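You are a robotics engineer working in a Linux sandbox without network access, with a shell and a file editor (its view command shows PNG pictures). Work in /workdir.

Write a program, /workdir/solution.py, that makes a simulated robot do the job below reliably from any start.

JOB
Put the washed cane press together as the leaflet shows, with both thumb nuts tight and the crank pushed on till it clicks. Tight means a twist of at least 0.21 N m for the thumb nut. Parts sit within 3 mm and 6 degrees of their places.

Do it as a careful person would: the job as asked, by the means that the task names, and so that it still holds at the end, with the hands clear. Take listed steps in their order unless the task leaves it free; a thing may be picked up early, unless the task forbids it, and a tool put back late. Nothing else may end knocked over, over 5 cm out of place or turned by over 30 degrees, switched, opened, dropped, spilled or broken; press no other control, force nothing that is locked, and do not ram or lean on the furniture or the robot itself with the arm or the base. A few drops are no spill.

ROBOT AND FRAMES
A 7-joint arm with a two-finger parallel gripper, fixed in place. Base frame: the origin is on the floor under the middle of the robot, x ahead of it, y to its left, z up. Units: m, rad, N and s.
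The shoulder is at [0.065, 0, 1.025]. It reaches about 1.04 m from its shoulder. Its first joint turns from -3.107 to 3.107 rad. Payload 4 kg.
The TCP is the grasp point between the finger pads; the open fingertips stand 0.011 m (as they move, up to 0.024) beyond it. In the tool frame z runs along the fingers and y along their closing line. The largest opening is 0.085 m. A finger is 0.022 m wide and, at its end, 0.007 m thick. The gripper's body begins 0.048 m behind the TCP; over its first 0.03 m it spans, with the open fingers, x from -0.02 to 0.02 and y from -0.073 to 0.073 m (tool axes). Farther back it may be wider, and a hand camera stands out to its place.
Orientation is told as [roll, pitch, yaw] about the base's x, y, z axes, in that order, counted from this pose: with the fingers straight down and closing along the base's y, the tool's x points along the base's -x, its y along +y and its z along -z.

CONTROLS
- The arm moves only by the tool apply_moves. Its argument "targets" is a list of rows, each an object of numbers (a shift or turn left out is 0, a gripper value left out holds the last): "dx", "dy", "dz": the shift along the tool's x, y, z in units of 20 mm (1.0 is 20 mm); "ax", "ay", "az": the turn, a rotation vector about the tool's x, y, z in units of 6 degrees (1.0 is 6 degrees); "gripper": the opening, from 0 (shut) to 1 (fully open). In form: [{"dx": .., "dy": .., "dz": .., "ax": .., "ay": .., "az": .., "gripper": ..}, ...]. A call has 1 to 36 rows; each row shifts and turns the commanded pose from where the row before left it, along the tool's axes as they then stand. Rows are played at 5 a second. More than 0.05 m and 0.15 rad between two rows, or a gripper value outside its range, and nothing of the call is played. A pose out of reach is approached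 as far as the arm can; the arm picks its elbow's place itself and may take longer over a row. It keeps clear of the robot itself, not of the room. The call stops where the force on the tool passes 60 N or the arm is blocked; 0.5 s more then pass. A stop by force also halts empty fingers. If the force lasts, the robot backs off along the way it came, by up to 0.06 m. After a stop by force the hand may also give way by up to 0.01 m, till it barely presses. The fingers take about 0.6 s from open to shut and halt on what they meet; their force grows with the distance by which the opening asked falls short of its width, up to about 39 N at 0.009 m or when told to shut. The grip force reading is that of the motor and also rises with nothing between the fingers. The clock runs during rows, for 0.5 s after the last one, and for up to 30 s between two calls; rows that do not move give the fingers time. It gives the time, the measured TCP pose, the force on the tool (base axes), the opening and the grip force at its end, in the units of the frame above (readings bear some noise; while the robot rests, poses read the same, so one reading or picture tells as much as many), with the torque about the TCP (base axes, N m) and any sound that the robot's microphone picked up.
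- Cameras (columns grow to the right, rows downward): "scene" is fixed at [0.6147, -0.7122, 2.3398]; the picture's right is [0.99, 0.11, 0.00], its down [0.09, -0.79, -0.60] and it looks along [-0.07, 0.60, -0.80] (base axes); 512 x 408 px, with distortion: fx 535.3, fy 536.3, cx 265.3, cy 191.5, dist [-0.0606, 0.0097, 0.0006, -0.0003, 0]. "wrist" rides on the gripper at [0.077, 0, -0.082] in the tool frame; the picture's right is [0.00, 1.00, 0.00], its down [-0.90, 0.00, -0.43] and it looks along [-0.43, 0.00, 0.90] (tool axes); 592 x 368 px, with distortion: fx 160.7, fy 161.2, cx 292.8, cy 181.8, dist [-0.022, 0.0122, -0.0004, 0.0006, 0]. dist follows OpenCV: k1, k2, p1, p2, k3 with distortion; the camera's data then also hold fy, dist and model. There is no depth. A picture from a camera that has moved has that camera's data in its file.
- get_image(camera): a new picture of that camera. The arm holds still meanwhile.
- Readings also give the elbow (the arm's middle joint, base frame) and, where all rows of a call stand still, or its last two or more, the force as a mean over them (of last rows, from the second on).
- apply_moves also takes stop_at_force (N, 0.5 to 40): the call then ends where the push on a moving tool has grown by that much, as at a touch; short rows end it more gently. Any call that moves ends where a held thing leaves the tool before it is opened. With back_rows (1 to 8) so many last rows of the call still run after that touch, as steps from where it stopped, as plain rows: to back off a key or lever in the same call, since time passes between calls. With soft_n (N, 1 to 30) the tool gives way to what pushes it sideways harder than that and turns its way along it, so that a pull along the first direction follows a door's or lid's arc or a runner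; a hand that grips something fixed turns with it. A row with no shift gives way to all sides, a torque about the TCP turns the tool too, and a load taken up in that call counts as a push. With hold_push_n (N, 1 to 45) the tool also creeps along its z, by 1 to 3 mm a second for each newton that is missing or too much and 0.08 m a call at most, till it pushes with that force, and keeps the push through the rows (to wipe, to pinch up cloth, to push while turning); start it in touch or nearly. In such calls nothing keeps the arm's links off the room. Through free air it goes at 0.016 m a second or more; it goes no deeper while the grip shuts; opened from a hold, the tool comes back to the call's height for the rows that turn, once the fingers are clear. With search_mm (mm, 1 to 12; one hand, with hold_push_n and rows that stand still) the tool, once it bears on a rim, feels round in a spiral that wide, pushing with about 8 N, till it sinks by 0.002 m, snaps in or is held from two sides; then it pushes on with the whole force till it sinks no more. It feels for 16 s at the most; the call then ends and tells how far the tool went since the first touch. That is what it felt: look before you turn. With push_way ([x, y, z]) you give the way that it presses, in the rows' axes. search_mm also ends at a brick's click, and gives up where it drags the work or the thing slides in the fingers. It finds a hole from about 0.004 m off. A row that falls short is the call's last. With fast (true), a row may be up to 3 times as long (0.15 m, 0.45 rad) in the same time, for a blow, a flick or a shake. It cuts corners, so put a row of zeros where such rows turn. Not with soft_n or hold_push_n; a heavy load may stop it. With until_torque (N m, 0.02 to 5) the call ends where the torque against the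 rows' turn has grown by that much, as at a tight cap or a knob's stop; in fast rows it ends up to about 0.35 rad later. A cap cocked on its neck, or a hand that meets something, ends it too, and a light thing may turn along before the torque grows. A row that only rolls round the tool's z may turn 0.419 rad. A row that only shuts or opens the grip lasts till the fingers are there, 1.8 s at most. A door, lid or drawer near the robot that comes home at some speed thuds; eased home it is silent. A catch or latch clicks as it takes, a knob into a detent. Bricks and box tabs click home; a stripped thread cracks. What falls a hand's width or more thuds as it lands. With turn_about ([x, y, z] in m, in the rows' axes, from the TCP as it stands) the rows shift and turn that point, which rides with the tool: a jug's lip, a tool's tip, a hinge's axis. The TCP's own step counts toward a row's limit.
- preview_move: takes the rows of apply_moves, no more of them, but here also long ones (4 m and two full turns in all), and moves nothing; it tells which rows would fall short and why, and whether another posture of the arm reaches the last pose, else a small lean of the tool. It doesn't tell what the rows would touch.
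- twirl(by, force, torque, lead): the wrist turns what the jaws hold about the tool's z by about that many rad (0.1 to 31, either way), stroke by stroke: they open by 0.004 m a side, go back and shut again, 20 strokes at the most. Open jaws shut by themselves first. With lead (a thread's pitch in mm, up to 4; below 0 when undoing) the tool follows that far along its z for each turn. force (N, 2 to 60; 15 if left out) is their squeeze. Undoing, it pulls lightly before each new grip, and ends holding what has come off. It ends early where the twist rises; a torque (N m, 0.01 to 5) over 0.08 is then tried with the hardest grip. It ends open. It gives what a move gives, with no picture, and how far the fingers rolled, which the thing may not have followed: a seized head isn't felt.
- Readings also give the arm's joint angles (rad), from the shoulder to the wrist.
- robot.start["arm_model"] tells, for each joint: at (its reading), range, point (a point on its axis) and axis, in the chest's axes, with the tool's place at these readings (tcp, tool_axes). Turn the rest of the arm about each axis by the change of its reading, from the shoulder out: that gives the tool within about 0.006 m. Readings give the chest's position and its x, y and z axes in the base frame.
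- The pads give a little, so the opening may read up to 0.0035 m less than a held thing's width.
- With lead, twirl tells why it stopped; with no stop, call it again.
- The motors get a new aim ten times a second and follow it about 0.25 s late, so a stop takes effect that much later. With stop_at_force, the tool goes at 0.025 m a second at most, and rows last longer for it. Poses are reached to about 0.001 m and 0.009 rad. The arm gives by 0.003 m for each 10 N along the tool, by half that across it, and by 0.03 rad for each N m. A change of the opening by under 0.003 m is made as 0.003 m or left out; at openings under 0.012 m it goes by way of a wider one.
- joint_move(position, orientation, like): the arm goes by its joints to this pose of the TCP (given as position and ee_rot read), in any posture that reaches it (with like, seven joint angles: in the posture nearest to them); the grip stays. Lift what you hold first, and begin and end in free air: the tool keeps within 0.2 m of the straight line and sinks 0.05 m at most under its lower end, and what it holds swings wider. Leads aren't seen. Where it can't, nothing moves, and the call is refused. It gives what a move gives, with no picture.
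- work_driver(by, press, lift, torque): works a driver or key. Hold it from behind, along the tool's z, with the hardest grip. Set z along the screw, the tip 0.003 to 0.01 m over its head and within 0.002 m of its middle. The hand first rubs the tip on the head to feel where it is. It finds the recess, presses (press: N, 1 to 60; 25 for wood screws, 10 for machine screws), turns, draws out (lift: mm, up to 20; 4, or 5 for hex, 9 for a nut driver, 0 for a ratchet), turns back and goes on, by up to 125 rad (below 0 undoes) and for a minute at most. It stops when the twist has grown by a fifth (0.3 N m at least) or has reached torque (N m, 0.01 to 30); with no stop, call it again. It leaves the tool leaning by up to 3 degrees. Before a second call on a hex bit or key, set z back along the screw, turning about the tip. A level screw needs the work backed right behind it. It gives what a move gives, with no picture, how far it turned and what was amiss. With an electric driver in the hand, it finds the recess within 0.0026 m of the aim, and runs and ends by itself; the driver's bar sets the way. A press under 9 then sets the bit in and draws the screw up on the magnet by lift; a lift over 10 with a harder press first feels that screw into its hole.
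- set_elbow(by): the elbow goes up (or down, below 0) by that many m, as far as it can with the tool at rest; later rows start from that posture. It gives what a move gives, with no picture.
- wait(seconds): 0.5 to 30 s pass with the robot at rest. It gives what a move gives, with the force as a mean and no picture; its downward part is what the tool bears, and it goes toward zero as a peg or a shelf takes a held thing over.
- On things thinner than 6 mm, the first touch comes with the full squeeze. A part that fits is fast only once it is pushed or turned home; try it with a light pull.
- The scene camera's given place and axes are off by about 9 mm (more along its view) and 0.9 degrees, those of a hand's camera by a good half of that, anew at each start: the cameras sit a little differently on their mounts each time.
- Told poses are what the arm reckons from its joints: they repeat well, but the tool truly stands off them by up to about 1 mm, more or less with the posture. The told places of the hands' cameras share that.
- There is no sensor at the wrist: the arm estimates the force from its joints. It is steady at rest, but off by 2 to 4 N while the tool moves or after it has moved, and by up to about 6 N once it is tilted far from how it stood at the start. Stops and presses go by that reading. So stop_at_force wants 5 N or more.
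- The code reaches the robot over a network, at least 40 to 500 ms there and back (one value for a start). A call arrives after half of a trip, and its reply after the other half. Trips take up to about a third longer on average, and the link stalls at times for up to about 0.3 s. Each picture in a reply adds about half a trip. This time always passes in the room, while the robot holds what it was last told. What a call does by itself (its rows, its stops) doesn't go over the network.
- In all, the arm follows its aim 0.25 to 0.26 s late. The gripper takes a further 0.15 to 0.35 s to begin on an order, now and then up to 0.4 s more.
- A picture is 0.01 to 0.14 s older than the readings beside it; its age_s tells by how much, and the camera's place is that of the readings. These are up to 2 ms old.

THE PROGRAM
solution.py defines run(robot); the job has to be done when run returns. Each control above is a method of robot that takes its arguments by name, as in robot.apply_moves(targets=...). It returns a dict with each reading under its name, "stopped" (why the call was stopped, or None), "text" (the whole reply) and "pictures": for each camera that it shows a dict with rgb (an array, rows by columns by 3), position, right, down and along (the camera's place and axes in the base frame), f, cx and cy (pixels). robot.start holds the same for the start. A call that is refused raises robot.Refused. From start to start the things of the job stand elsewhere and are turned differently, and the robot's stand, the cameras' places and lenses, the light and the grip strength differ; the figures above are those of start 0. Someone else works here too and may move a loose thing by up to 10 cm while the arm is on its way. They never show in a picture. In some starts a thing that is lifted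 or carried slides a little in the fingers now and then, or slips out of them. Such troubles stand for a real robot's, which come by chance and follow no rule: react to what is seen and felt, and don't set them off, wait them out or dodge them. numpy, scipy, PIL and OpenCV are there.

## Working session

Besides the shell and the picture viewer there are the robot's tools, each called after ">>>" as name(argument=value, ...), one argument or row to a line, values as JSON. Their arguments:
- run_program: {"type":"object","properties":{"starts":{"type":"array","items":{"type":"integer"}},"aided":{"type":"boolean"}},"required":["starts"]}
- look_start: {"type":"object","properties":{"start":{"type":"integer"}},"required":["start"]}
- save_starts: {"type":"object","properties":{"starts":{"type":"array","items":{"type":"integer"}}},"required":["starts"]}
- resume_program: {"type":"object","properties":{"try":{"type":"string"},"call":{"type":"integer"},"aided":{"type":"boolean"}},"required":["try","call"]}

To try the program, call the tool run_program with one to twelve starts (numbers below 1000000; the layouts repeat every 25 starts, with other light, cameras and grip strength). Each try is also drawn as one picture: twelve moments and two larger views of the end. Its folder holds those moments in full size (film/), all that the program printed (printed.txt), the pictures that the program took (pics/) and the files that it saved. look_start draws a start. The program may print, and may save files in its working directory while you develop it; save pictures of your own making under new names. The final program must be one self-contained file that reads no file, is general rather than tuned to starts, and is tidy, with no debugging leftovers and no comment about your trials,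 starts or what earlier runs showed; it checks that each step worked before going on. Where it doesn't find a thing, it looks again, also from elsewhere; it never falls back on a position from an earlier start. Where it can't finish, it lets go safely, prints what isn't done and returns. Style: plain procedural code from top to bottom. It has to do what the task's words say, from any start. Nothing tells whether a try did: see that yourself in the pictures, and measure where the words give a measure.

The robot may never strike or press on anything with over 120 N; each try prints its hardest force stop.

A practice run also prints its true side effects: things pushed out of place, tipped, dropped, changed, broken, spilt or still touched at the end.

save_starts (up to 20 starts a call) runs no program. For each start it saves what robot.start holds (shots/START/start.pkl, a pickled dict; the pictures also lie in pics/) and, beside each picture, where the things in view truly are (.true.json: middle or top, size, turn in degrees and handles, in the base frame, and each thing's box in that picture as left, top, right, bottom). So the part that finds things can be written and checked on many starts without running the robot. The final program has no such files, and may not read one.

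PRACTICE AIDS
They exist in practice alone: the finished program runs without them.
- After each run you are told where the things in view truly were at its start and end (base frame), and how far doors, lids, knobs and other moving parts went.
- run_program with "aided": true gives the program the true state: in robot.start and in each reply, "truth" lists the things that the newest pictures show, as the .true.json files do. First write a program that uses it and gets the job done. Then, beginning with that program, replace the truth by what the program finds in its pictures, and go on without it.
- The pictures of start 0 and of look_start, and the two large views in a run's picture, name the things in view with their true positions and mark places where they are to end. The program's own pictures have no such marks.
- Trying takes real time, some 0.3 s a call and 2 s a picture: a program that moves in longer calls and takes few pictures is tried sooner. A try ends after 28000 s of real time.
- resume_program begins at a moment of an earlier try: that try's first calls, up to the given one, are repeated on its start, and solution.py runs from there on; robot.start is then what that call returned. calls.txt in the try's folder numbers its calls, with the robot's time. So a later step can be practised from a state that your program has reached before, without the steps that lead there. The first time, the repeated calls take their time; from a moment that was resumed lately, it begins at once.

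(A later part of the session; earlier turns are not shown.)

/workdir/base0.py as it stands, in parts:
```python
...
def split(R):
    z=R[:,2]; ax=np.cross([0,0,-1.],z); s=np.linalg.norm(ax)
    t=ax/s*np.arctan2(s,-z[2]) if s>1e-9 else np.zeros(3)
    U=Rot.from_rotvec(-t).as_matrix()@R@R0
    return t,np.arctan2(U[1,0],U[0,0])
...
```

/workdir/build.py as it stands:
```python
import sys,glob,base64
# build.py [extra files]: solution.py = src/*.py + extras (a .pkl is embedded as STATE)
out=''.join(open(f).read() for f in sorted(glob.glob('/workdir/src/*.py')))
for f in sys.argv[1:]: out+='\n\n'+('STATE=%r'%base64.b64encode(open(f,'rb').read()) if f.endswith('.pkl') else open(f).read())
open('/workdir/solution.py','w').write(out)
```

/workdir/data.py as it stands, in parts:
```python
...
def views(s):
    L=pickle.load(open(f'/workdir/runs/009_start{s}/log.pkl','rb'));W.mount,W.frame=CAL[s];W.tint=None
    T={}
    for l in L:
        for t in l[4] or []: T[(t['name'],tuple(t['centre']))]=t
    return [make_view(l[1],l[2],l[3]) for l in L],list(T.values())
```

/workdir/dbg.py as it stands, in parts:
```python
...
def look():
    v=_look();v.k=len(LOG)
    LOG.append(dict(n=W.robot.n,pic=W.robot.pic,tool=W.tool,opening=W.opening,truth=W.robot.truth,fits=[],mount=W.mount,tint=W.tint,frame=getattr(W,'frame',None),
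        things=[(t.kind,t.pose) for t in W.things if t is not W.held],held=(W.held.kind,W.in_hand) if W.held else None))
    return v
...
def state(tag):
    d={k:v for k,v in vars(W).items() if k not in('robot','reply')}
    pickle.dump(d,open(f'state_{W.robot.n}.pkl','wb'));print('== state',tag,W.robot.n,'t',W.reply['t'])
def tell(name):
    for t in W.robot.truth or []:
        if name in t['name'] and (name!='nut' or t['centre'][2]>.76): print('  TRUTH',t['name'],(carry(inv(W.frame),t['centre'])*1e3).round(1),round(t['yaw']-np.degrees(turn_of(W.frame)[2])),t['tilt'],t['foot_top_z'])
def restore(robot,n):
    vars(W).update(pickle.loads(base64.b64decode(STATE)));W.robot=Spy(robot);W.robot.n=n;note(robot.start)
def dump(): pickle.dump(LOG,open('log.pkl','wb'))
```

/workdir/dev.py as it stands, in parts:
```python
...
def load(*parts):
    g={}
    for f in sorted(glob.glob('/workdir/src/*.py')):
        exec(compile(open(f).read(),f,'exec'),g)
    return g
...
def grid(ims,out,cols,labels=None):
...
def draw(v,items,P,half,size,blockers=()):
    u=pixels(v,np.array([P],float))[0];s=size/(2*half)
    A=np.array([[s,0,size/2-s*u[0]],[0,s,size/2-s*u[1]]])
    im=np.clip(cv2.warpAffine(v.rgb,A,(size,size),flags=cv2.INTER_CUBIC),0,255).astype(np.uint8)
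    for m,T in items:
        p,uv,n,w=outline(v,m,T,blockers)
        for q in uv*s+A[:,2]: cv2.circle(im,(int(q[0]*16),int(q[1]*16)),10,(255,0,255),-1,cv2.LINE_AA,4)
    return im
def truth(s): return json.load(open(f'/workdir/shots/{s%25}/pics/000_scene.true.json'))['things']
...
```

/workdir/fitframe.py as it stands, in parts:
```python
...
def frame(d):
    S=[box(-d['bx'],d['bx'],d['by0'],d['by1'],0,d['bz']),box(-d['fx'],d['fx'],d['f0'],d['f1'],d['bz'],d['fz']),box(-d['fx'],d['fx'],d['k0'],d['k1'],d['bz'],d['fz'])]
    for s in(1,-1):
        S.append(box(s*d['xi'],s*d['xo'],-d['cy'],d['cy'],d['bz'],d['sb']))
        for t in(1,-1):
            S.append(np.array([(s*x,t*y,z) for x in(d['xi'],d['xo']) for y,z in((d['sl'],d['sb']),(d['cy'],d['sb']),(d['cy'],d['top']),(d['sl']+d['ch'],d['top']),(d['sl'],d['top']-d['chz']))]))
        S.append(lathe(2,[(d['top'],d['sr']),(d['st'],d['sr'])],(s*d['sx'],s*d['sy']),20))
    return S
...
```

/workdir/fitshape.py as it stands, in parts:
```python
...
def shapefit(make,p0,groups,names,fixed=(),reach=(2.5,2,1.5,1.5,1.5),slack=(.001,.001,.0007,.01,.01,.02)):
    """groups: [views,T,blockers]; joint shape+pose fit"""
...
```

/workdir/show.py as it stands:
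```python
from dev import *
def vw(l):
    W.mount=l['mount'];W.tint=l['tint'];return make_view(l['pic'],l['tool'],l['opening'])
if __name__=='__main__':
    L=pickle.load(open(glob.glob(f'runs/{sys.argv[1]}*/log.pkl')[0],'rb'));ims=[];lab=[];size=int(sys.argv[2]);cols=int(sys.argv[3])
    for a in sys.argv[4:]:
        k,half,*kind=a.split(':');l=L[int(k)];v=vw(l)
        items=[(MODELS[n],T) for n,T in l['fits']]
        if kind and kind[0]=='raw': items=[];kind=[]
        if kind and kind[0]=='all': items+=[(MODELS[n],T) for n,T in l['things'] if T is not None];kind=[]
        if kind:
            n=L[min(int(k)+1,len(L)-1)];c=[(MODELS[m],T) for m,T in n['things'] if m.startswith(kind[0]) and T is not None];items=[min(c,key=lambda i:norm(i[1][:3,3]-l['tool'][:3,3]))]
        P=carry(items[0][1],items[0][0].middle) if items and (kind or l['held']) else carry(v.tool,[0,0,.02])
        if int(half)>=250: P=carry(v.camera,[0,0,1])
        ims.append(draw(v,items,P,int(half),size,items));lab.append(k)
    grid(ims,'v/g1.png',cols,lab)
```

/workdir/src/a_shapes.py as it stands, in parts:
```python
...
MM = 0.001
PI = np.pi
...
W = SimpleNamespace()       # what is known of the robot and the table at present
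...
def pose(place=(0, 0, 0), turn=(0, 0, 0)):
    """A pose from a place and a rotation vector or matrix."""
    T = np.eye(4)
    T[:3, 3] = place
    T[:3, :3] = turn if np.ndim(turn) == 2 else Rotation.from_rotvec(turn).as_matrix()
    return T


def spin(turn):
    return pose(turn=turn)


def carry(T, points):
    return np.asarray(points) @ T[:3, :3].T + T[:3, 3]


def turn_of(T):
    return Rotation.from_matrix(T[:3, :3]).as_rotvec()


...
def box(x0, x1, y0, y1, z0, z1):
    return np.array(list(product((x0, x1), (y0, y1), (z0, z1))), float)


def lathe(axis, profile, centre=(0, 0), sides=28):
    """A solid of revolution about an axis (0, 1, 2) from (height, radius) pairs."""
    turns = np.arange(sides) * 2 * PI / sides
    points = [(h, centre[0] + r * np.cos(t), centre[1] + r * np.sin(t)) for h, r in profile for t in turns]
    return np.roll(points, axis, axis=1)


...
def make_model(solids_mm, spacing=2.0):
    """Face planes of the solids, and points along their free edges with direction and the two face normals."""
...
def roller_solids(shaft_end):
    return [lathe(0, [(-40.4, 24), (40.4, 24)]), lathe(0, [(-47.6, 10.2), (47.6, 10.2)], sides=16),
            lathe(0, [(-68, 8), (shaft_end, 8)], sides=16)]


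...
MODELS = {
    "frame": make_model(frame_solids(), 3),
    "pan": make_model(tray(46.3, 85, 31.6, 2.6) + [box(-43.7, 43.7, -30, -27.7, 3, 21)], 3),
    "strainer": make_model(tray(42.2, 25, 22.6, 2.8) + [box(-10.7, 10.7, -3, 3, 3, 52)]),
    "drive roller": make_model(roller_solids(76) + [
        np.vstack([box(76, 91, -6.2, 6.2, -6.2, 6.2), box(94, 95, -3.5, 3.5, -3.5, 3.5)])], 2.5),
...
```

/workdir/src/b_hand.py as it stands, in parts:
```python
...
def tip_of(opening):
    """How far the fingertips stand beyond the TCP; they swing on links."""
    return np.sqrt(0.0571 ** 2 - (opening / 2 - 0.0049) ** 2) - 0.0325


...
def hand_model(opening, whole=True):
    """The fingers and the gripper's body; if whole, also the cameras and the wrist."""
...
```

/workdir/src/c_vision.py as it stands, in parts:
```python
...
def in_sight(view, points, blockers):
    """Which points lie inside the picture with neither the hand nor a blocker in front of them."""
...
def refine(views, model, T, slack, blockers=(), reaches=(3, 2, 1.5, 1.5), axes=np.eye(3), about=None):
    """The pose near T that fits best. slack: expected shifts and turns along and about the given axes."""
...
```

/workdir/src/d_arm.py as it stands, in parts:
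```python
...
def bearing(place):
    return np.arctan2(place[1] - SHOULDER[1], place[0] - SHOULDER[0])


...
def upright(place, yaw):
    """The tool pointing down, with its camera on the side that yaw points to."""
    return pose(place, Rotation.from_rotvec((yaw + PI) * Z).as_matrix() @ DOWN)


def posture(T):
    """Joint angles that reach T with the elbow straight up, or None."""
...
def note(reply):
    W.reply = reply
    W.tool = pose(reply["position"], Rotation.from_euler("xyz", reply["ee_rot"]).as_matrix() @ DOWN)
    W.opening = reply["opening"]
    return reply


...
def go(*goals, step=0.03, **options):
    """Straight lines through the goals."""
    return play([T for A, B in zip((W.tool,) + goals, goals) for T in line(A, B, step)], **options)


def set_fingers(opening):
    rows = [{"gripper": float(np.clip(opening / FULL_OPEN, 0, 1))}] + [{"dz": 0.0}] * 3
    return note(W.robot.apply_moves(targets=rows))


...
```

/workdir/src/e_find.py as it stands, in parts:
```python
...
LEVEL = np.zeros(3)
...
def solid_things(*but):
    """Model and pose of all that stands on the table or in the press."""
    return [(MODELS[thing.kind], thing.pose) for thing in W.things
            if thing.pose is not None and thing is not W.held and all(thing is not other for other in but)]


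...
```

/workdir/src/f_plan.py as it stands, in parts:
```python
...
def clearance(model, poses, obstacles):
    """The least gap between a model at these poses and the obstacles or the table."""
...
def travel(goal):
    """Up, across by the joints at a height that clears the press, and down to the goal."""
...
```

>>> resume_program(
  try="012_start1",
  call=330,
  aided=true,
)

```text
start 1: the program ran to its end; ended at 908 s after 45 calls; force stops 0; side effects: none; picture: runs/013_start1/film.png
truly, at the start (base frame, m): juice pan middle [0.281, 0.4, 0.756], turned 114.0 degrees; pulp strainer middle [0.408, 0.521, 0.766], turned -178.0 degrees; drive roller middle [0.599, 0.192, 0.773], turned 88.0 degrees; bearing block middle [0.569, 0.039, 0.758], turned -158.0 degrees; bearing block middle [0.48, 0.146, 0.758], turned -130.0 degrees; pressure roller middle [0.673, 0.25, 0.773], turned 39.0 degrees; top yoke middle [0.274, 0.692, 0.771], turned -72.0 degrees; thumb nut middle [0.159, 0.587, 0.749], turned -44.0 degrees; thumb nut middle [0.236, 0.558, 0.749], turned -118.0 degrees; press crank middle [0.727, 0.036, 0.753], turned 74.0 degrees
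truly, at the end (base frame, m): juice pan middle [0.511, 0.368, 0.768], turned -45.0 degrees; pulp strainer middle [0.471, 0.33, 0.782], turned 135.0 degrees; drive roller middle [0.54, 0.378, 0.855], turned 45.0 degrees; bearing block middle [0.57, 0.35, 0.881], turned -45.0 degrees; pressure roller middle [0.53, 0.389, 0.908], turned -142.0 degrees; top yoke middle [0.53, 0.389, 0.945], turned 136.0 degrees; thumb nut middle [0.589, 0.37, 0.955], turned -105.0 degrees; thumb nut middle [0.472, 0.408, 0.955], turned -175.0 degrees; press crank middle [0.727, 0.036, 0.753], turned 74.0 degrees; roller cradle middle [0.631, 0.226, 0.749], turned -60.0 degrees; yoke rest middle [0.286, 0.645, 0.752], turned -31.0 degrees; leaflet middle [0.854, 0.389, 0.873], turned -58.0 degrees
, -0.154, 0.672, 0.105, 1.566, 0.281]
elbow: [0.344, 0.1692, 1.285]
chest position: [0.0001, 0.0001, 1.0248]
chest axes: [[1.0, 0.0, 0.0], [0.0, 1.0, 0.0], [0.0, 0.0, 1.0]]
fingers rolled: 10.21
strokes: 6
stopped: the twist at the wrist rose to the torque asked for
== state nut 1 338 t 676.6
  held[4] nut 0.68 moved [-0.0, 0.1, 0.5][-0.0, -0.2, -0.0] open 31.9 [-0.6, -0.1, -1.7]
== state held nut 353 t 699.0
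  frame[5] [0.1, -0.6, -0.0][-0.0, 0.0, -0.0]
  TRUTH thumb nut [ 54.7  28.1 215.1] -60 0 [0.946, 0.964]
  TRUTH thumb nut [-54.2 -27.1 236.1] -118 0 [0.967, 0.985]
== state over stud 361 t 707.4
  #362 apply_moves {'hold_push_n': 8, 'search_mm': 4} STOP stopped in row 5: it sank and bears again, or is [0.5, 0.5, 0.4] {'the tool went since the first touch': [-0.0025, 0.0004, -0.0108]}
  end [-55.1, -27.6, 213.0][-0.1, -0.3, -0.2] 1.192, 0.061, 1.237, -0.574]
elbow: [0.2332, 0.175, 1.3658]
joints allow a turn about the tool's z of: [2.967, -4.189]
the tool went since the first touch: [-0.0025, 0.0004, -0.0108]
chest position: [0.0001, 0.0001, 1.0248]
chest axes: [[1.0, 0.0, 0.0], [0.0, 1.0, 0.0], [0.0, 0.0, 1.0]]
stopped in row 5: it sank and bears again, or is held from two sides; the commanded pose is now the measured one
  TRUTH thumb nut [ 54.7  28.1 215.1] -60 0 [0.946, 0.964]
  TRUTH thumb nut [-54.9 -27.9 222.1] -118 0 [0.953, 0.971]
== state pushed 364 t 713.9
  #365 twirl {'by': 31, 'force': 15, 'torque': 0.32, 'lead': 1.25}   [0.6, 0.3, -0.1] {'fingers rolled': 15.184, 'strokes': 6}
  end [-54.3, -24.6, 213.2][8.9, 13.6, -149.3] 777.2 [0.6, 0.3, -0.1] 0.0481 None
  TRUTH thumb nut [ 54.7  28.1 215.1] -60 0 [0.946, 0.964]
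  TRUTH thumb nut [-54.9 -27.9 219.1] 68 0 [0.95, 0.968]
  #368 twirl {'by': 31, 'force': 15, 'torque': 0.32, 'lead': 1.25}   [0.2, -0.3, -1.6] {'fingers rolled': 12.566, 'strokes': 5}
  end [-54.2, -23.8, 210.3][8.0, 13.1, -149.5] 838.8 [0.2, -0.3, -1.6] 0.0447 None
  TRUTH thumb nut [ 54.7  28.1 215.1] -60 0 [0.946, 0.964]
  TRUTH thumb nut [-54.9 -27.9 217.1] 66 0 [0.948, 0.966]
  #371 twirl {'by': 31, 'force': 15, 'torque': 0.32, 'lead': 1.25} STOP the twist at the wrist rose to the torque asked  [0.5, 0.4, -0.3] {'fingers rolled': 9.652, 'strokes': 6}
  end [-54.9, -28.4, 208.8][-1.0, -1.3, 13.2] 904.0 [0.5, 0.4, -0.3] 0.0447 the twist at the wrist rose to the torque asked for
  TRUTH thumb nut [ 54.7  28.1 215.1] -60 0 [0.946, 0.964]
  TRUTH thumb nut [-54.9 -27.9 215.1] -130 0 [0.946, 0.964]
== state nut 2 375 t 908.5
```

```bash
cd /workdir; cat runs/013_start1/printed.txt | cut -c1-330
```

```text
  #331 twirl {'by': 31, 'force': 15, 'torque': 0.32, 'lead': 1.25}   [0.4, 0.0, -0.8] {'fingers rolled': 13.614, 'strokes': 5}
  end [54.2, 28.1, 209.5][-1.1, 0.7, -173.7] 604.8 [0.4, 0.0, -0.8] 0.0477 None
  TRUTH thumb nut [ 54.7  28.1 217.1] 144 0 [0.948, 0.966]
  #334 twirl {'by': 31, 'force': 15, 'torque': 0.32, 'lead': 1.25} STOP the twist at the wrist rose to the torque asked  [0.7, 0.7, 0.1] {'fingers rolled': 10.21, 'strokes': 6}
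  end [55.0, 27.2, 208.6][0.4, 0.8, 8.3] 672.5 [0.7, 0.7, 0.1] 0.0477 the twist at the wrist rose to the torque asked for
  TRUTH thumb nut [ 54.7  28.1 215.1] -60 0 [0.946, 0.964]
t: 672.5
position: [0.5888, 0.3687, 0.9755]
ee_rot: [-0.014, 0.007, -2.213]
force: [0.7, 0.7, 0.1]
mean force: [0.59, 0.78, 0.07]
wrist_torque: [0.0, -0.03, 0.06]
opening: 0.0477
grasp_force: 0.0
joint angles: [0.553, 0.908, -0.154, 0.672, 0.105, 1.566, 0.281]
elbow: [0.344, 0.1692, 1.285]
chest position: [0.0001, 0.0001, 1.0248]
chest axes: [[1.0, 0.0, 0.0], [0.0, 1.0, 0.0], [0.0, 0.0, 1.0]]
fingers rolled: 10.21
strokes: 6
stopped: the twist at the wrist rose to the torque asked for
== state nut 1 338 t 676.6
  held[4] nut 0.68 moved [-0.0, 0.1, 0.5][-0.0, -0.2, -0.0] open 31.9 [-0.6, -0.1, -1.7]
== state held nut 353 t 699.0
  frame[5] [0.1, -0.6, -0.0][-0.0, 0.0, -0.0]
  TRUTH thumb nut [ 54.7  28.1 215.1] -60 0 [0.946, 0.964]
  TRUTH thumb nut [-54.2 -27.1 236.1] -118 0 [0.967, 0.985]
== state over stud 361 t 707.4
  #362 apply_moves {'hold_push_n': 8, 'search_mm': 4} STOP stopped in row 5: it sank and bears again, or is [0.5, 0.5, 0.4] {'the tool went since the first touch': [-0.0025, 0.0004, -0.0108]}
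  end [-55.1, -27.6, 213.0][-0.1, -0.3, -0.2] 1.192, 0.061, 1.237, -0.574]
elbow: [0.2332, 0.175, 1.3658]
joints allow a turn about the tool's z of: [2.967, -4.189]
the tool went since the first touch: [-0.0025, 0.0004, -0.0108]
chest position: [0.0001, 0.0001, 1.0248]
chest axes: [[1.0, 0.0, 0.0], [0.0, 1.0, 0.0], [0.0, 0.0, 1.0]]
stopped in row 5: it sank and bears again, or is held from two sides; the commanded pose is now the measured one
  TRUTH thumb nut [ 54.7  28.1 215.1] -60 0 [0.946, 0.964]
  TRUTH thumb nut [-54.9 -27.9 222.1] -118 0 [0.953, 0.971]
== state pushed 364 t 713.9
  #365 twirl {'by': 31, 'force': 15, 'torque': 0.32, 'lead': 1.25}   [0.6, 0.3, -0.1] {'fingers rolled': 15.184, 'strokes': 6}
  end [-54.3, -24.6, 213.2][8.9, 13.6, -149.3] 777.2 [0.6, 0.3, -0.1] 0.0481 None
  TRUTH thumb nut [ 54.7  28.1 215.1] -60 0 [0.946, 0.964]
  TRUTH thumb nut [-54.9 -27.9 219.1] 68 0 [0.95, 0.968]
  #368 twirl {'by': 31, 'force': 15, 'torque': 0.32, 'lead': 1.25}   [0.2, -0.3, -1.6] {'fingers rolled': 12.566, 'strokes': 5}
  end [-54.2, -23.8, 210.3][8.0, 13.1, -149.5] 838.8 [0.2, -0.3, -1.6] 0.0447 None
  TRUTH thumb nut [ 54.7  28.1 215.1] -60 0 [0.946, 0.964]
  TRUTH thumb nut [-54.9 -27.9 217.1] 66 0 [0.948, 0.966]
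  #371 twirl {'by': 31, 'force': 15, 'torque': 0.32, 'lead': 1.25} STOP the twist at the wrist rose to the torque asked  [0.5, 0.4, -0.3] {'fingers rolled': 9.652, 'strokes': 6}
  end [-54.9, -28.4, 208.8][-1.0, -1.3, 13.2] 904.0 [0.5, 0.4, -0.3] 0.0447 the twist at the wrist rose to the torque asked for
  TRUTH thumb nut [ 54.7  28.1 215.1] -60 0 [0.946, 0.964]
  TRUTH thumb nut [-54.9 -27.9 215.1] -130 0 [0.946, 0.964]
== state nut 2 375 t 908.5
```

```bash
cd /workdir; cat > t20.py <<'E'
from show import *
L=pickle.load(open('runs/011_start1/log.pkl','rb'))
ims=[]
for k,half in ((0,22),(1,22),(8,22)):
    l=L[k];v=vw(l);P=carry(l['frame'],[.085,0,.115]);ims.append(draw(v,[],P,half,520))
L=pickle.load(open('runs/010_start1/log.pkl','rb'))
for k,l in enumerate(L): print(k,l['held'] and l['held'][0],end='; ')
for k in (25,26,27):
    l=L[k];v=vw(l);T=[T for a,T in L[k+1]['things']+L[k]['things'] if a=='drive roller'][0] if not l['held'] else l['tool']@l['held'][1]
    ims.append(draw(v,[],carry(T,[.08,0,0]),26,520))
grid(ims,'v/g1.png',3)
E
python t20.py
```

```text
0 None; 1 None; 2 None; 3 None; 4 None; 5 None; 6 None; 7 None; 8 None; 9 None; 10 None; 11 None; 12 None; 13 pan; 14 pan; 15 pan; 16 pan; 17 None; 18 None; 19 None; 20 strainer; 21 strainer; 22 strainer; 23 strainer; 24 None; 25 None; 26 None; 27 drive roller; 28 drive roller; 29 drive roller; 30 drive roller; 31 None; 32 None; 33 None; 34 block; 35 block; 36 block; 37 block; 38 None; 39 None; 40 None; 41 block; 42 block; 43 block; 44 block; 45 None; 46 None; 47 None; 48 pressure roller; 49 pressure roller; 50 pressure roller; 51 pressure roller; 52 None; 53 None; 54 None; 55 yoke; 56 yoke; 57 yoke; 58 yoke; 59 None; 
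```

View /workdir/v/g1.png

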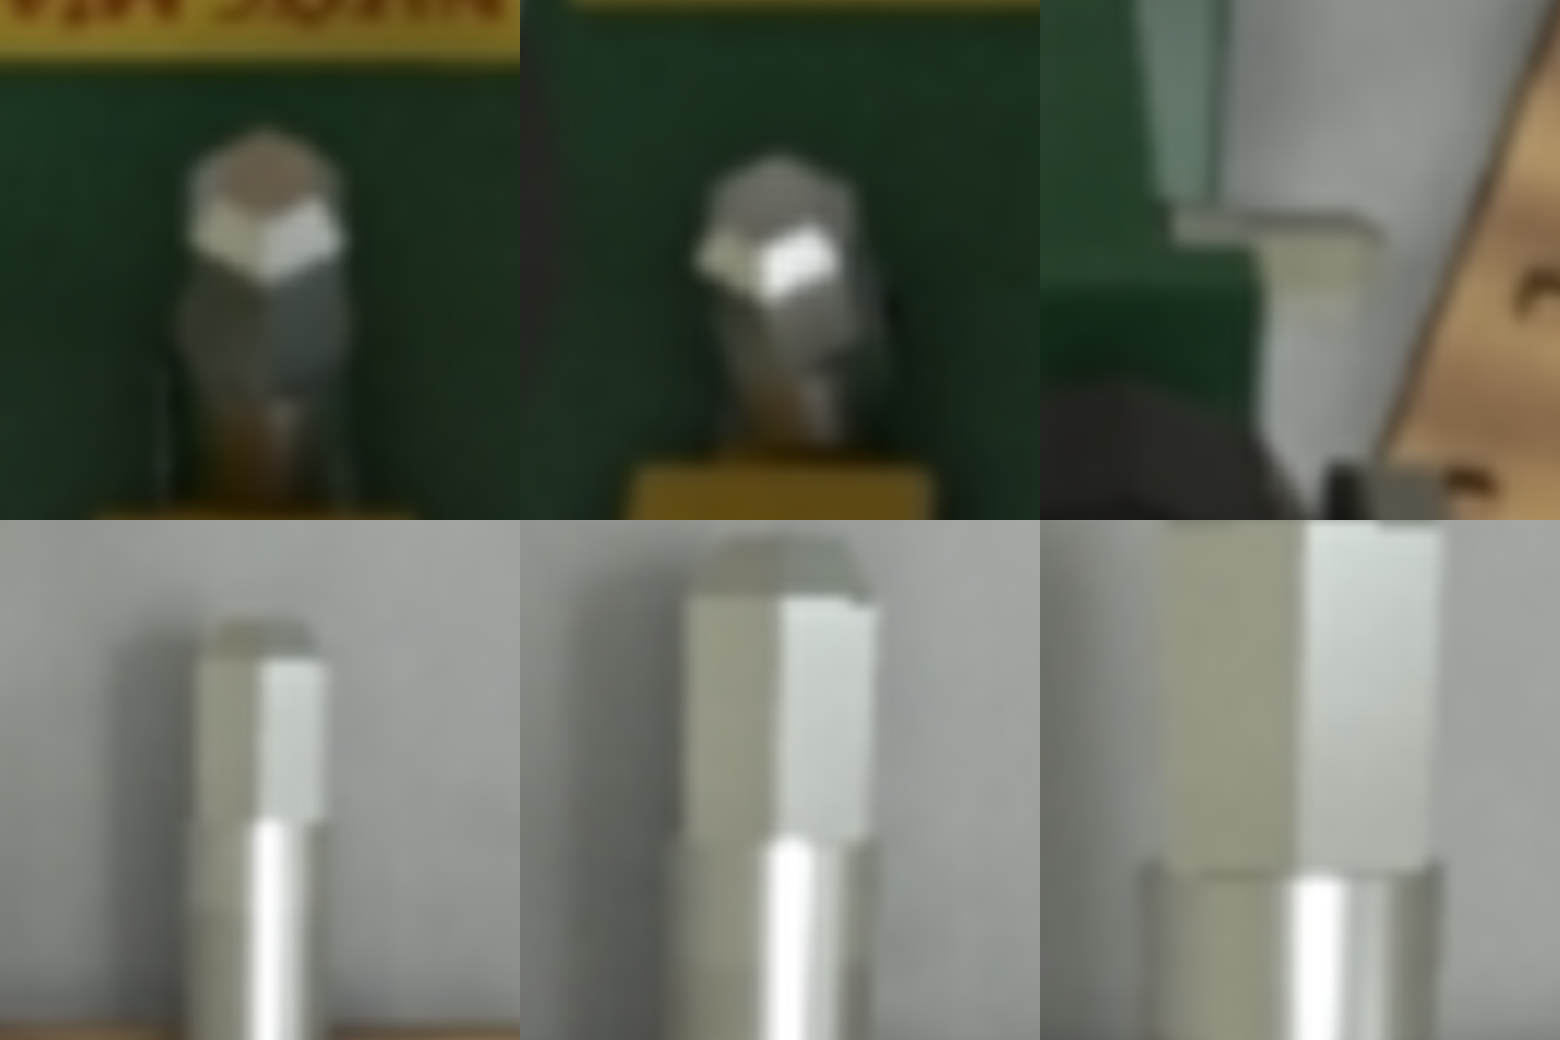

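```bash
cd /workdir; cat > ex10.py <<'E'
def S(x,y,z,turn=LEVEL): return pose(np.array([x,y,z])*MM,turn)
def run(robot):
  try:
    restore(robot,375)
    h=[h for h in W.things if h.kind=='crank'][0];set_fingers(.085)
    for p,yaw,lean in (((-15,0,25),PI,0),((-20,0,18),PI,-.35),((-20,0,18),PI,-.6),((30,40,60),0,0),((40,40,50),PI/2,0),((40,40,50),-PI/2,0)):
        T=h.pose@pose(np.array(p)*MM)@spin(lean*Y)@upright([0,0,0],yaw)
        print(posture(T) is not None,clearance(hand_model(.085),[T],solid_things()))
        if posture(T) is None or clearance(hand_model(.085),[T],solid_things())<.002: continue
        travel(T);look()
    for p,lean in (((125,0,125),.3),((115,0,115),.6),((120,0,115),.9)):
        T=W.frame@pose(np.array(p)*MM)@spin(lean*Y)@upright([0,0,0],0)
        print(posture(T) is not None,clearance(hand_model(.085),[T],solid_things()))
        if posture(T) is None or clearance(hand_model(.085),[T],solid_things())<.002: continue
        travel(T);look()
    T=upright(carry(W.frame,[.055,.028,.210+tip_of(.032)]),bearing(W.frame[:3,3])+1.5)
    travel(pose(.04*Z)@T);set_fingers(.046);go(T,step=.005);look();tell('nut')
    r=note(W.robot.twirl(by=3,force=15,torque=.32,lead=1.25));look();tell('nut');print(r['t'])
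    go(pose(.04*Z)@W.tool);state('end')
  finally: dump()
E
python build.py runs/013_start1/state_375.pkl dbg.py ex10.py
```

```text
(no output)
```

>>> resume_program(
  try="013_start1",
  call=375,
  aided=true,
)

```text
start 1: the program crashed; ended at 993 s after 40 calls; force stops 0; side effects: none; picture: runs/014_start1/film.png
truly, at the start (base frame, m): juice pan middle [0.281, 0.4, 0.756], turned 114.0 degrees; pulp strainer middle [0.408, 0.521, 0.766], turned -178.0 degrees; drive roller middle [0.599, 0.192, 0.773], turned 88.0 degrees; bearing block middle [0.569, 0.039, 0.758], turned -158.0 degrees; bearing block middle [0.48, 0.146, 0.758], turned -130.0 degrees; pressure roller middle [0.673, 0.25, 0.773], turned 39.0 degrees; top yoke middle [0.274, 0.692, 0.771], turned -72.0 degrees; thumb nut middle [0.159, 0.587, 0.749], turned -44.0 degrees; thumb nut middle [0.236, 0.558, 0.749], turned -118.0 degrees; press crank middle [0.727, 0.036, 0.753], turned 74.0 degrees
truly, at the end (base frame, m): juice pan middle [0.511, 0.368, 0.768], turned -45.0 degrees; pulp strainer middle [0.471, 0.33, 0.782], turned 135.0 degrees; drive roller middle [0.54, 0.378, 0.855], turned 45.0 degrees; bearing block middle [0.57, 0.35, 0.881], turned -45.0 degrees; pressure roller middle [0.53, 0.389, 0.908], turned -142.0 degrees; top yoke middle [0.53, 0.389, 0.945], turned 136.0 degrees; thumb nut middle [0.589, 0.37, 0.955], turned -105.0 degrees; thumb nut middle [0.472, 0.408, 0.955], turned -175.0 degrees; press crank middle [0.727, 0.036, 0.753], turned 74.0 degrees; roller cradle middle [0.631, 0.226, 0.749], turned -60.0 degrees; leaflet middle [0.854, 0.389, 0.873], turned -58.0 degrees
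True 0.02499999999999989
True 0.018770387136628458
True 0.016910014240648783
True 0.03
True 0.020480708883431228
True 0.020480708883431228
True 0.020352439703581984
True 0.028195197169223012
False 0.03
Traceback (most recent call last):
  File "solution.py", line 1026, in run
    travel(pose(.04*Z)@T);set_fingers(.046);go(T,step=.005);look();tell('nut')
    ~~~~~~^^^^^^^^^^^^^^^
  File "solution.py", line 823, in travel
    if min(carry(tool_at(q), corners)[:, 2].min() for q in np.linspace(start, posture(down[-1]), 15)) > W.table + 0.25:
                                                           ~~~~~~~~~~~^^^^^^^^^^^^^^^^^^^^^^^^^^^^^^
TypeError: unsupported operand type(s) for -: 'NoneType' and 'float'
```

```bash
cd /workdir; cat > t20.py <<'E'
from show import *
L=pickle.load(open('runs/014_start1/log.pkl','rb'))
ims=[]
for k,l in enumerate(L[:-2]):
    v=vw(l);T=[T for a,T in l['things'] if a=='crank'][0]
    P=min([carry(l['frame'],[.085,0,.115]),carry(T,[0.005,0,0])],key=lambda P:norm(P-l['tool'][:3,3]));ims.append(draw(v,[],P,32,400))
grid(ims,'v/g1.png',4,range(20))
E
python t20.py
```

```text
(no output)
```

View /workdir/v/g1.png

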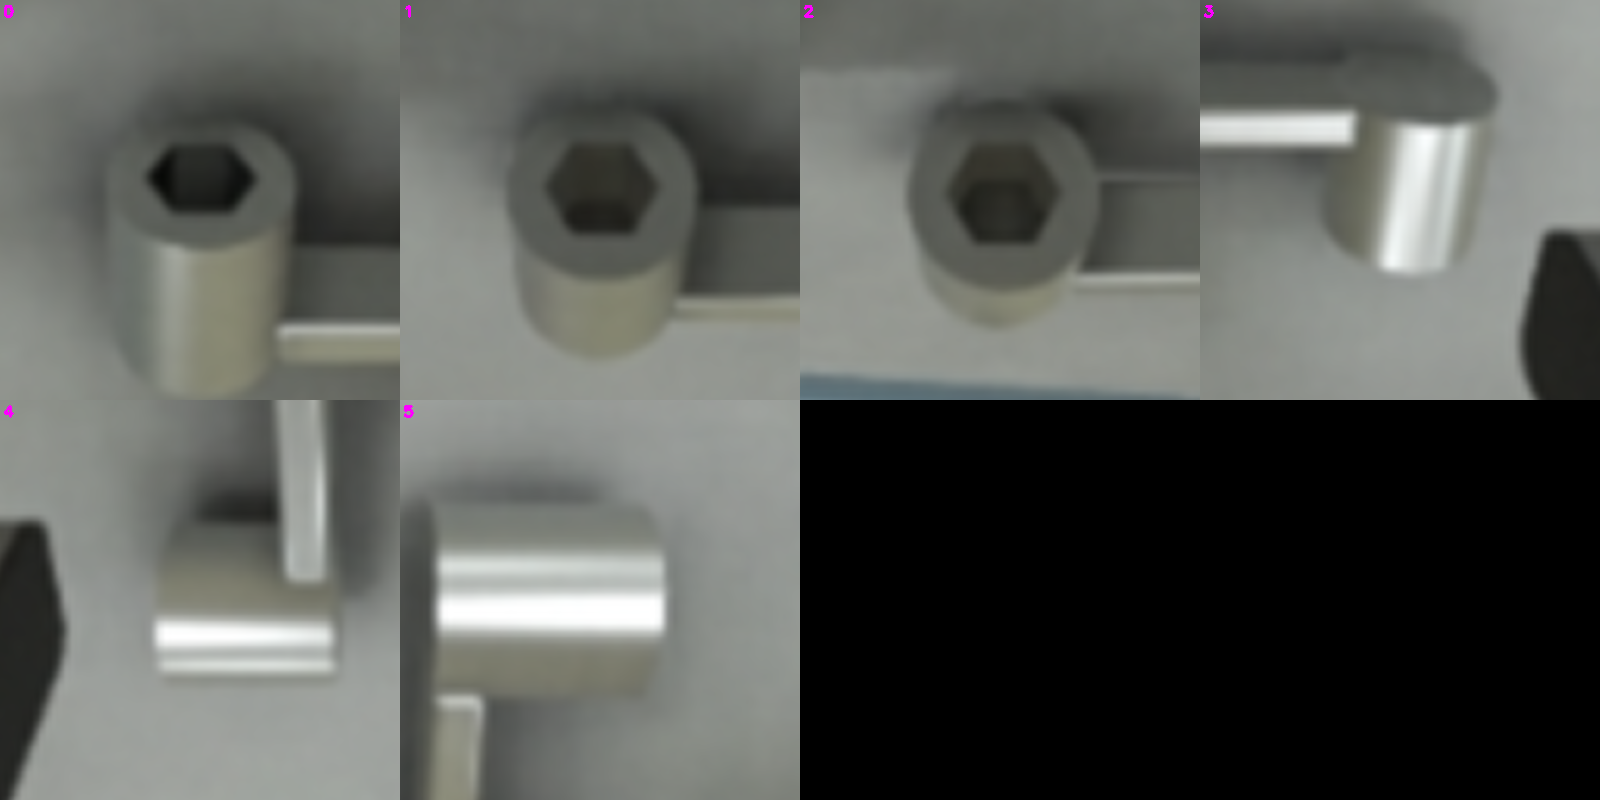

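```bash
cd /workdir; cat > t21.py <<'E'
from fitshape import *
L=pickle.load(open('runs/014_start1/log.pkl','rb'))
V=[vw(l) for l in L];T=[T for a,T in L[0]['things'] if a=='crank'][0]
W.table=.74
def crank(p):
    hr,hl,a0,a1,az,ay,sr,r0,x1,r1,x2,x3,r3,ly=p
    return make_model([lathe(0,[(0,hr),(hl,hr)],sides=24),box(a0,a1,0,ay,-az,az),lathe(0,[(a1,r0),(x1,r1),(x2,r1),(x3,r3)],(ly,0),20),lathe(0,[(-.3,sr),(0,sr)],sides=6)])
T=refine(V[:6],MODELS['crank'],T,[.002,.002,.001,.01,.01,.02])
G=[[V[:6],T,[]]]
p=shapefit(crank,[13,27.5,21,27.3,7.5,93,7.8,8.5,33,12.5,92,98,8.5,82],G,'hr hl a0 a1 az ay sr r0 x1 r1 x2 x3 r3 ly',slack=(.001,.001,.0005,.01,.01,.02))
m=crank(p);T=refine(V[:6],m,T,[.002,.002,.001,.01,.01,.02]);print(turn_of(T),T[:3,3],carry(T,m.middle))
ims=[draw(V[k],[(m,T)],carry(T,[.04,.04,0]),95,520) for k in(1,4,5)]
def shaft(p):
    xe,r,x1,x2,r2=p
    return make_model(roller_solids(xe)+[lathe(0,[(xe,r),(x1,r),(x2,r2)],sides=6)],1.2)
F=L[6]['frame'];R=F@pose([0,0,.115],PI/2*X)
L0=pickle.load(open('runs/010_start1/log.pkl','rb'))
G=[]
for k in (25,26,27):
    l=L0[k];v=vw(l);T=[T for a,T in L0[k+1]['things']+L0[k]['things'] if a=='drive roller'][0] if not l['held'] else l['tool']@l['held'][1]
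    if k==26: T=[T for a,T in L0[k]['things'] if a=='drive roller'][0]
    G.append([[v],T@spin(PI/2*X),[]])
bl=[(MODELS[a],P) for a,P in L[6]['things'] if a not in('drive roller','crank') and P is not None]
G.append([V[6:8],R,bl])
p=shapefit(shaft,[74,7.5,91,95,5],G,'xe r x1 x2 r2',slack=(.001,.001,.0007,.02,.01,.02))
m=shaft(p);R=refine(V[6:8],m,R,[.001,.001,.001,.05,.05,.01],bl);print((inv(F)@R).round(4))
ims+=[draw(V[k],[(m,R)],carry(R,[.085,0,0]),32,520,bl) for k in(6,7)]
g=G[2];T=refine(g[0],m,g[1],[.002,.002,.002,.02,.02,.02]);ims.append(draw(g[0][0],[(m,T)],carry(T,[.075,0,0]),60,520))
grid(ims,'v/g1.png',3,range(20))
E
python t21.py
```

```text
{'hr': 13.06, 'hl': 27.98, 'a0': 20.41, 'a1': 26.81, 'az': 7.03, 'ay': 90.28, 'sr': 7.84, 'r0': 9.08, 'x1': 33.96, 'r1': 12.58, 'x2': 92.41, 'x3': 98.12, 'r3': 8.26, 'ly': 82.16}
[-0.00316711 -0.00496654 -0.28181384] [0.6690291  0.01025491 0.75292475] [0.72736575 0.03588275 0.75308689]
{'xe': 75.99, 'r': 7.62, 'x1': 90.94, 'x2': 95.2, 'r2': 4.95}
[[ 1.000e+00  6.000e-04 -3.600e-03 -1.000e-04]
 [-3.600e-03  1.700e-03 -1.000e+00 -2.000e-04]
 [-5.000e-04  1.000e+00  1.700e-03  1.151e-01]
 [ 0.000e+00  0.000e+00  0.000e+00  1.000e+00]]
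```

View /workdir/v/g1.png

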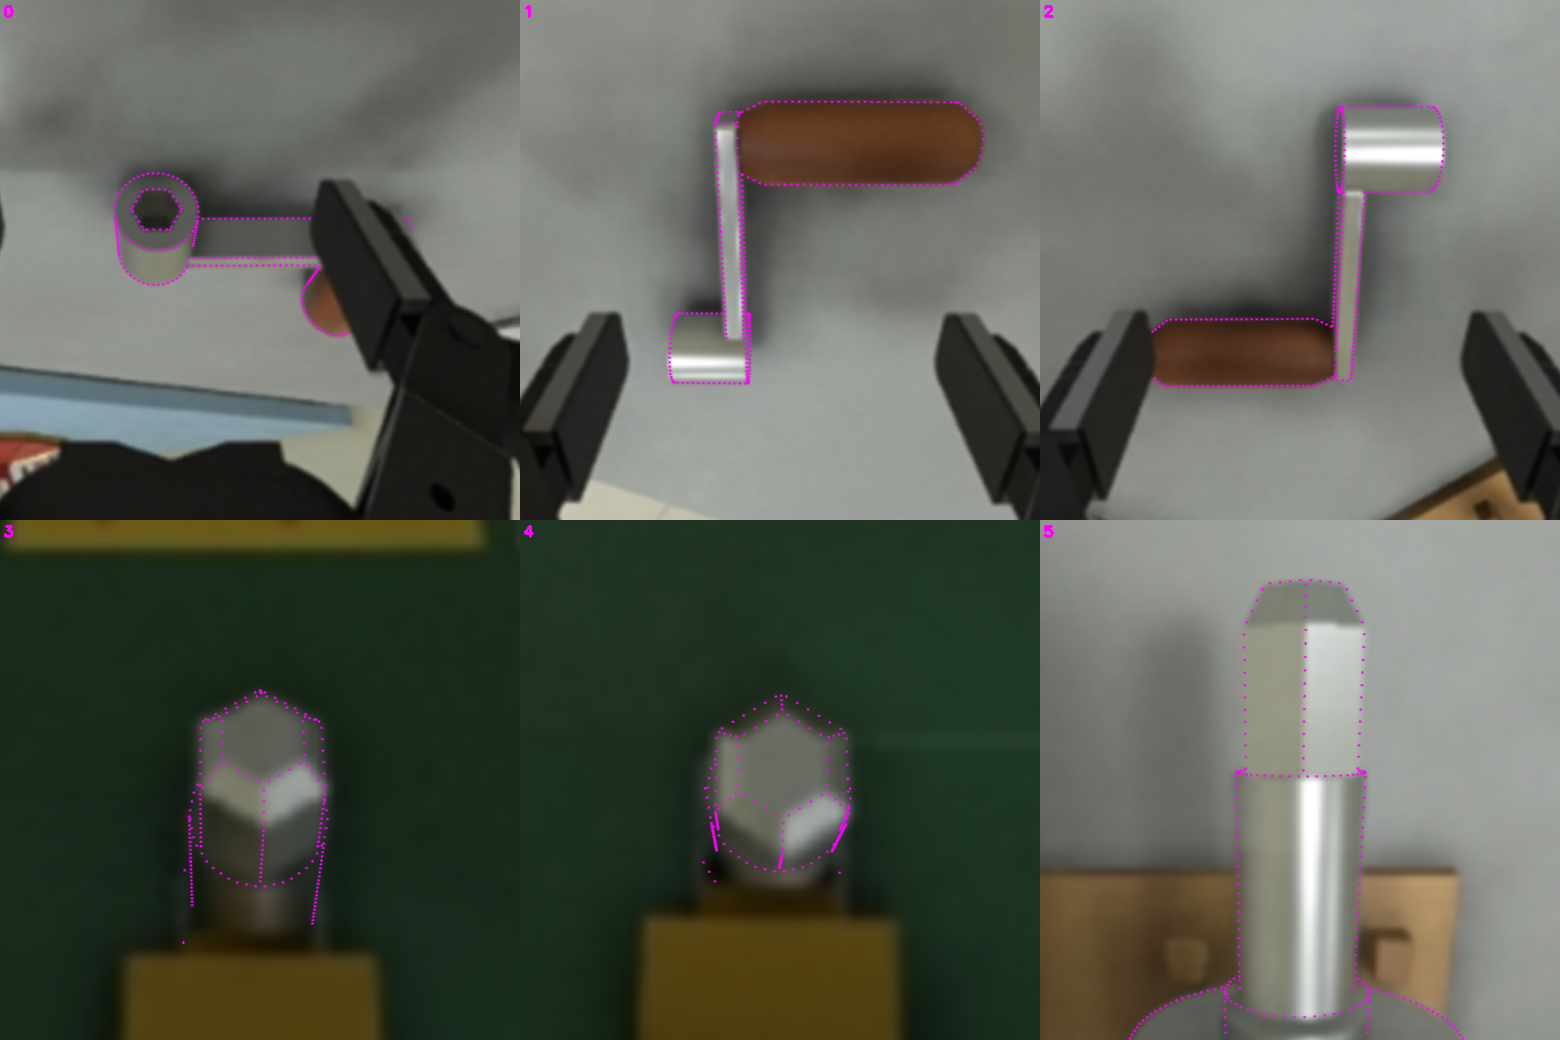

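```bash
cd /workdir; python - <<'E'
from dev import *
# leaflet pose and part places relative to frame / table over the layouts
F=pickle.load(open('frames_scene.pkl','rb'))
print(type(F), list(F.items())[0] if isinstance(F,dict) else F[0])
for s in range(25):
    t={x['name']:x for x in truth(s)}
    f=F[s];f=f if isinstance(f,np.ndarray) else f[0]
    l=t.get('leaflet');c=t['press crank']
    if f.shape==(4,4):
        fy=np.degrees(turn_of(f)[2]);fb=np.degrees(bearing(f[:3,3]))
        print(s,'frame',f[:2,3].round(2),'yaw-bear %.0f'%(fy-fb),'leaf',None if l is None else ((carry(inv(f),l['centre'])[:2]*1e3).round(),round(l['yaw']-fy),l['centre'][:2],l['yaw'],l['size']),[x for x in t if x not in('juice pan','pulp strainer','drive roller','bearing block','pressure roller','top yoke','thumb nut','press crank','leaflet','roller cradle','yoke rest')])
    else: print(s,f,l and (l['centre'],l['yaw']))
E
```

```text
<class 'dict'> (0, array([[ 0.70596737,  0.70824436,  0.        ,  0.53731848],
       [-0.70824436,  0.70596737,  0.        ,  0.34796793],
       [ 0.        ,  0.        ,  1.        ,  0.73106691],
       [ 0.        ,  0.        ,  0.        ,  1.        ]]))
0 frame [0.54 0.35] yaw-bear -81 leaf None []
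1 frame [0.52 0.39] yaw-bear -86 leaf None []
2 frame [0.58 0.07] yaw-bear -99 leaf None []
3 frame [0.54 0.3 ] yaw-bear -76 leaf None []
4 frame [ 0.57 -0.19] yaw-bear -68 leaf None []
5 frame [0.55 0.28] yaw-bear -74 leaf None []
6 frame [0.57 0.34] yaw-bear -79 leaf None []
7 frame [0.57 0.36] yaw-bear -81 leaf None []
8 frame [0.52 0.33] yaw-bear -80 leaf None []
9 frame [0.47 0.37] yaw-bear -86 leaf None []
10 frame [0.52 0.33] yaw-bear -81 leaf None []
11 frame [0.52 0.31] yaw-bear -79 leaf None []
12 frame [0.48 0.39] yaw-bear -87 leaf None []
13 frame [0.5  0.37] yaw-bear -85 leaf None []
14 frame [0.44 0.4 ] yaw-bear -91 leaf None []
15 frame [0.49 0.37] yaw-bear -86 leaf None []
16 frame [0.55 0.33] yaw-bear -79 leaf None []
17 frame [ 0.54 -0.1 ] yaw-bear -79 leaf None []
18 frame [ 0.55 -0.19] yaw-bear -70 leaf None []
19 frame [0.58 0.31] yaw-bear -76 leaf None []
20 frame [ 0.53 -0.04] yaw-bear -85 leaf None []
21 frame [ 0.56 -0.28] yaw-bear -61 leaf None []
22 frame [0.61 0.23] yaw-bear -67 leaf None []
23 frame [0.46 0.21] yaw-bear -118 leaf None []
24 frame [0.55 0.28] yaw-bear -74 leaf None []
```

```bash
cd /workdir; cat data.py; python - <<'E'
from dev import *
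import os
F=pickle.load(open('frames_scene.pkl','rb'))
for d in sorted(glob.glob('runs/00[5-9]*')):
    s=int(d.split('start')[1]);fs=glob.glob(d+'/*.pkl')
    seen=None
    for f in fs:
        try: L=pickle.load(open(f,'rb'))
        except Exception as e: continue
        def walk(o):
            if isinstance(o,dict):
                if o.get('name')=='leaflet': return o
                o=list(o.values())
            if isinstance(o,(list,tuple)):
                for x in o:
                    r=walk(x)
                    if r: return r
        seen=seen or walk(L)
    f=F[s%25]
    if seen: print(d,(carry(inv(f),seen['centre'])[:2]*1e3).round(),round(seen['yaw']-np.degrees(turn_of(f)[2])),seen['centre'],seen['yaw'],seen['size'])
E
```

```text
from dev import *
SS=[0,1,2,3,4,5,6,10,15,17,19,24]
CAL=pickle.load(open('/workdir/cal3.pkl','rb'))
def views(s):
    L=pickle.load(open(f'/workdir/runs/009_start{s}/log.pkl','rb'));W.mount,W.frame=CAL[s];W.tint=None
    T={}
    for l in L:
        for t in l[4] or []: T[(t['name'],tuple(t['centre']))]=t
    return [make_view(l[1],l[2],l[3]) for l in L],list(T.values())
runs/005_start2 [314. 276.] 6 [0.847, -0.244, 0.873] -85.0 [0.42, 0.193, 0.265]
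runs/007_start18 [280. 231.] 6 [0.778, -0.468, 0.873] -84.0 [0.42, 0.193, 0.265]
runs/007_start23 [267. 283.] -1 [0.742, -0.055, 0.873] -91.0 [0.42, 0.193, 0.265]
runs/009_start1 [236. 243.] -13 [0.854, 0.389, 0.873] -58.0 [0.42, 0.193, 0.265]
runs/009_start10 [190. 292.] 3 [0.863, 0.405, 0.873] -42.0 [0.42, 0.193, 0.265]
runs/009_start15 [323. 256.] -3 [0.899, 0.323, 0.873] -48.0 [0.42, 0.193, 0.265]
runs/009_start17 [206. 240.] -2 [0.774, -0.314, 0.873] -93.0 [0.42, 0.193, 0.265]
runs/009_start19 [225. 280.] 0 [0.934, 0.344, 0.873] -45.0 [0.42, 0.193, 0.265]
runs/009_start2 [314. 276.] 6 [0.847, -0.244, 0.873] -85.0 [0.42, 0.193, 0.265]
runs/009_start24 [328. 303.] -2 [0.993, 0.262, 0.873] -47.0 [0.42, 0.193, 0.265]
runs/009_start3 [222. 296.] 2 [0.91, 0.351, 0.873] -43.0 [0.42, 0.193, 0.265]
runs/009_start4 [198. 274.] -1 [0.845, -0.384, 0.873] -90.0 [0.42, 0.193, 0.265]
runs/009_start5 [292. 294.] -4 [0.967, 0.283, 0.873] -48.0 [0.42, 0.193, 0.265]
runs/009_start6 [299. 226.] 10 [0.942, 0.293, 0.873] -35.0 [0.42, 0.193, 0.265]
```

```bash
cd /workdir; cat > t22.py <<'E'
from fitshape import *
import data
def board(p):
    x,y0,y1,h,t=p
    return make_model([[(s*x,y+d,z) for s in(1,-1) for y,z in((y0,0),(y1,h)) for d in(0,t)]],8)
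G=[];ims=[]
for s in (1,2,10,19):
    V,T=data.views(s);t=[t for t in T if t['name']=='leaflet'][0]
    P=pose([*t['centre'][:2],.74],np.radians(t['yaw'])*Z);m=board([210,-96,38,265,4])
    V=sorted(V,key=lambda v:-in_sight(v,carry(P,m.points),[]).mean())[:2]
    G.append([V,P,[]])
p=shapefit(board,[210,-96,38,265,4],G,'x y0 y1 h t',fixed=('t',),reach=(12,8,6,4,3,2),slack=(.001,.001,.0007,.001,.001,.01))
m=board(p)
for V,P,_ in G:
    for v in V: ims.append(draw(v,[(m,P)],carry(v.camera,[0,0,1]),296,420))
grid(ims,'v/g1.png',4,range(20))
E
python t22.py
```

```text
{'x': 210.33, 'y0': -94.98, 'y1': 46.11, 'h': 265.34, 't': 4.0}
```

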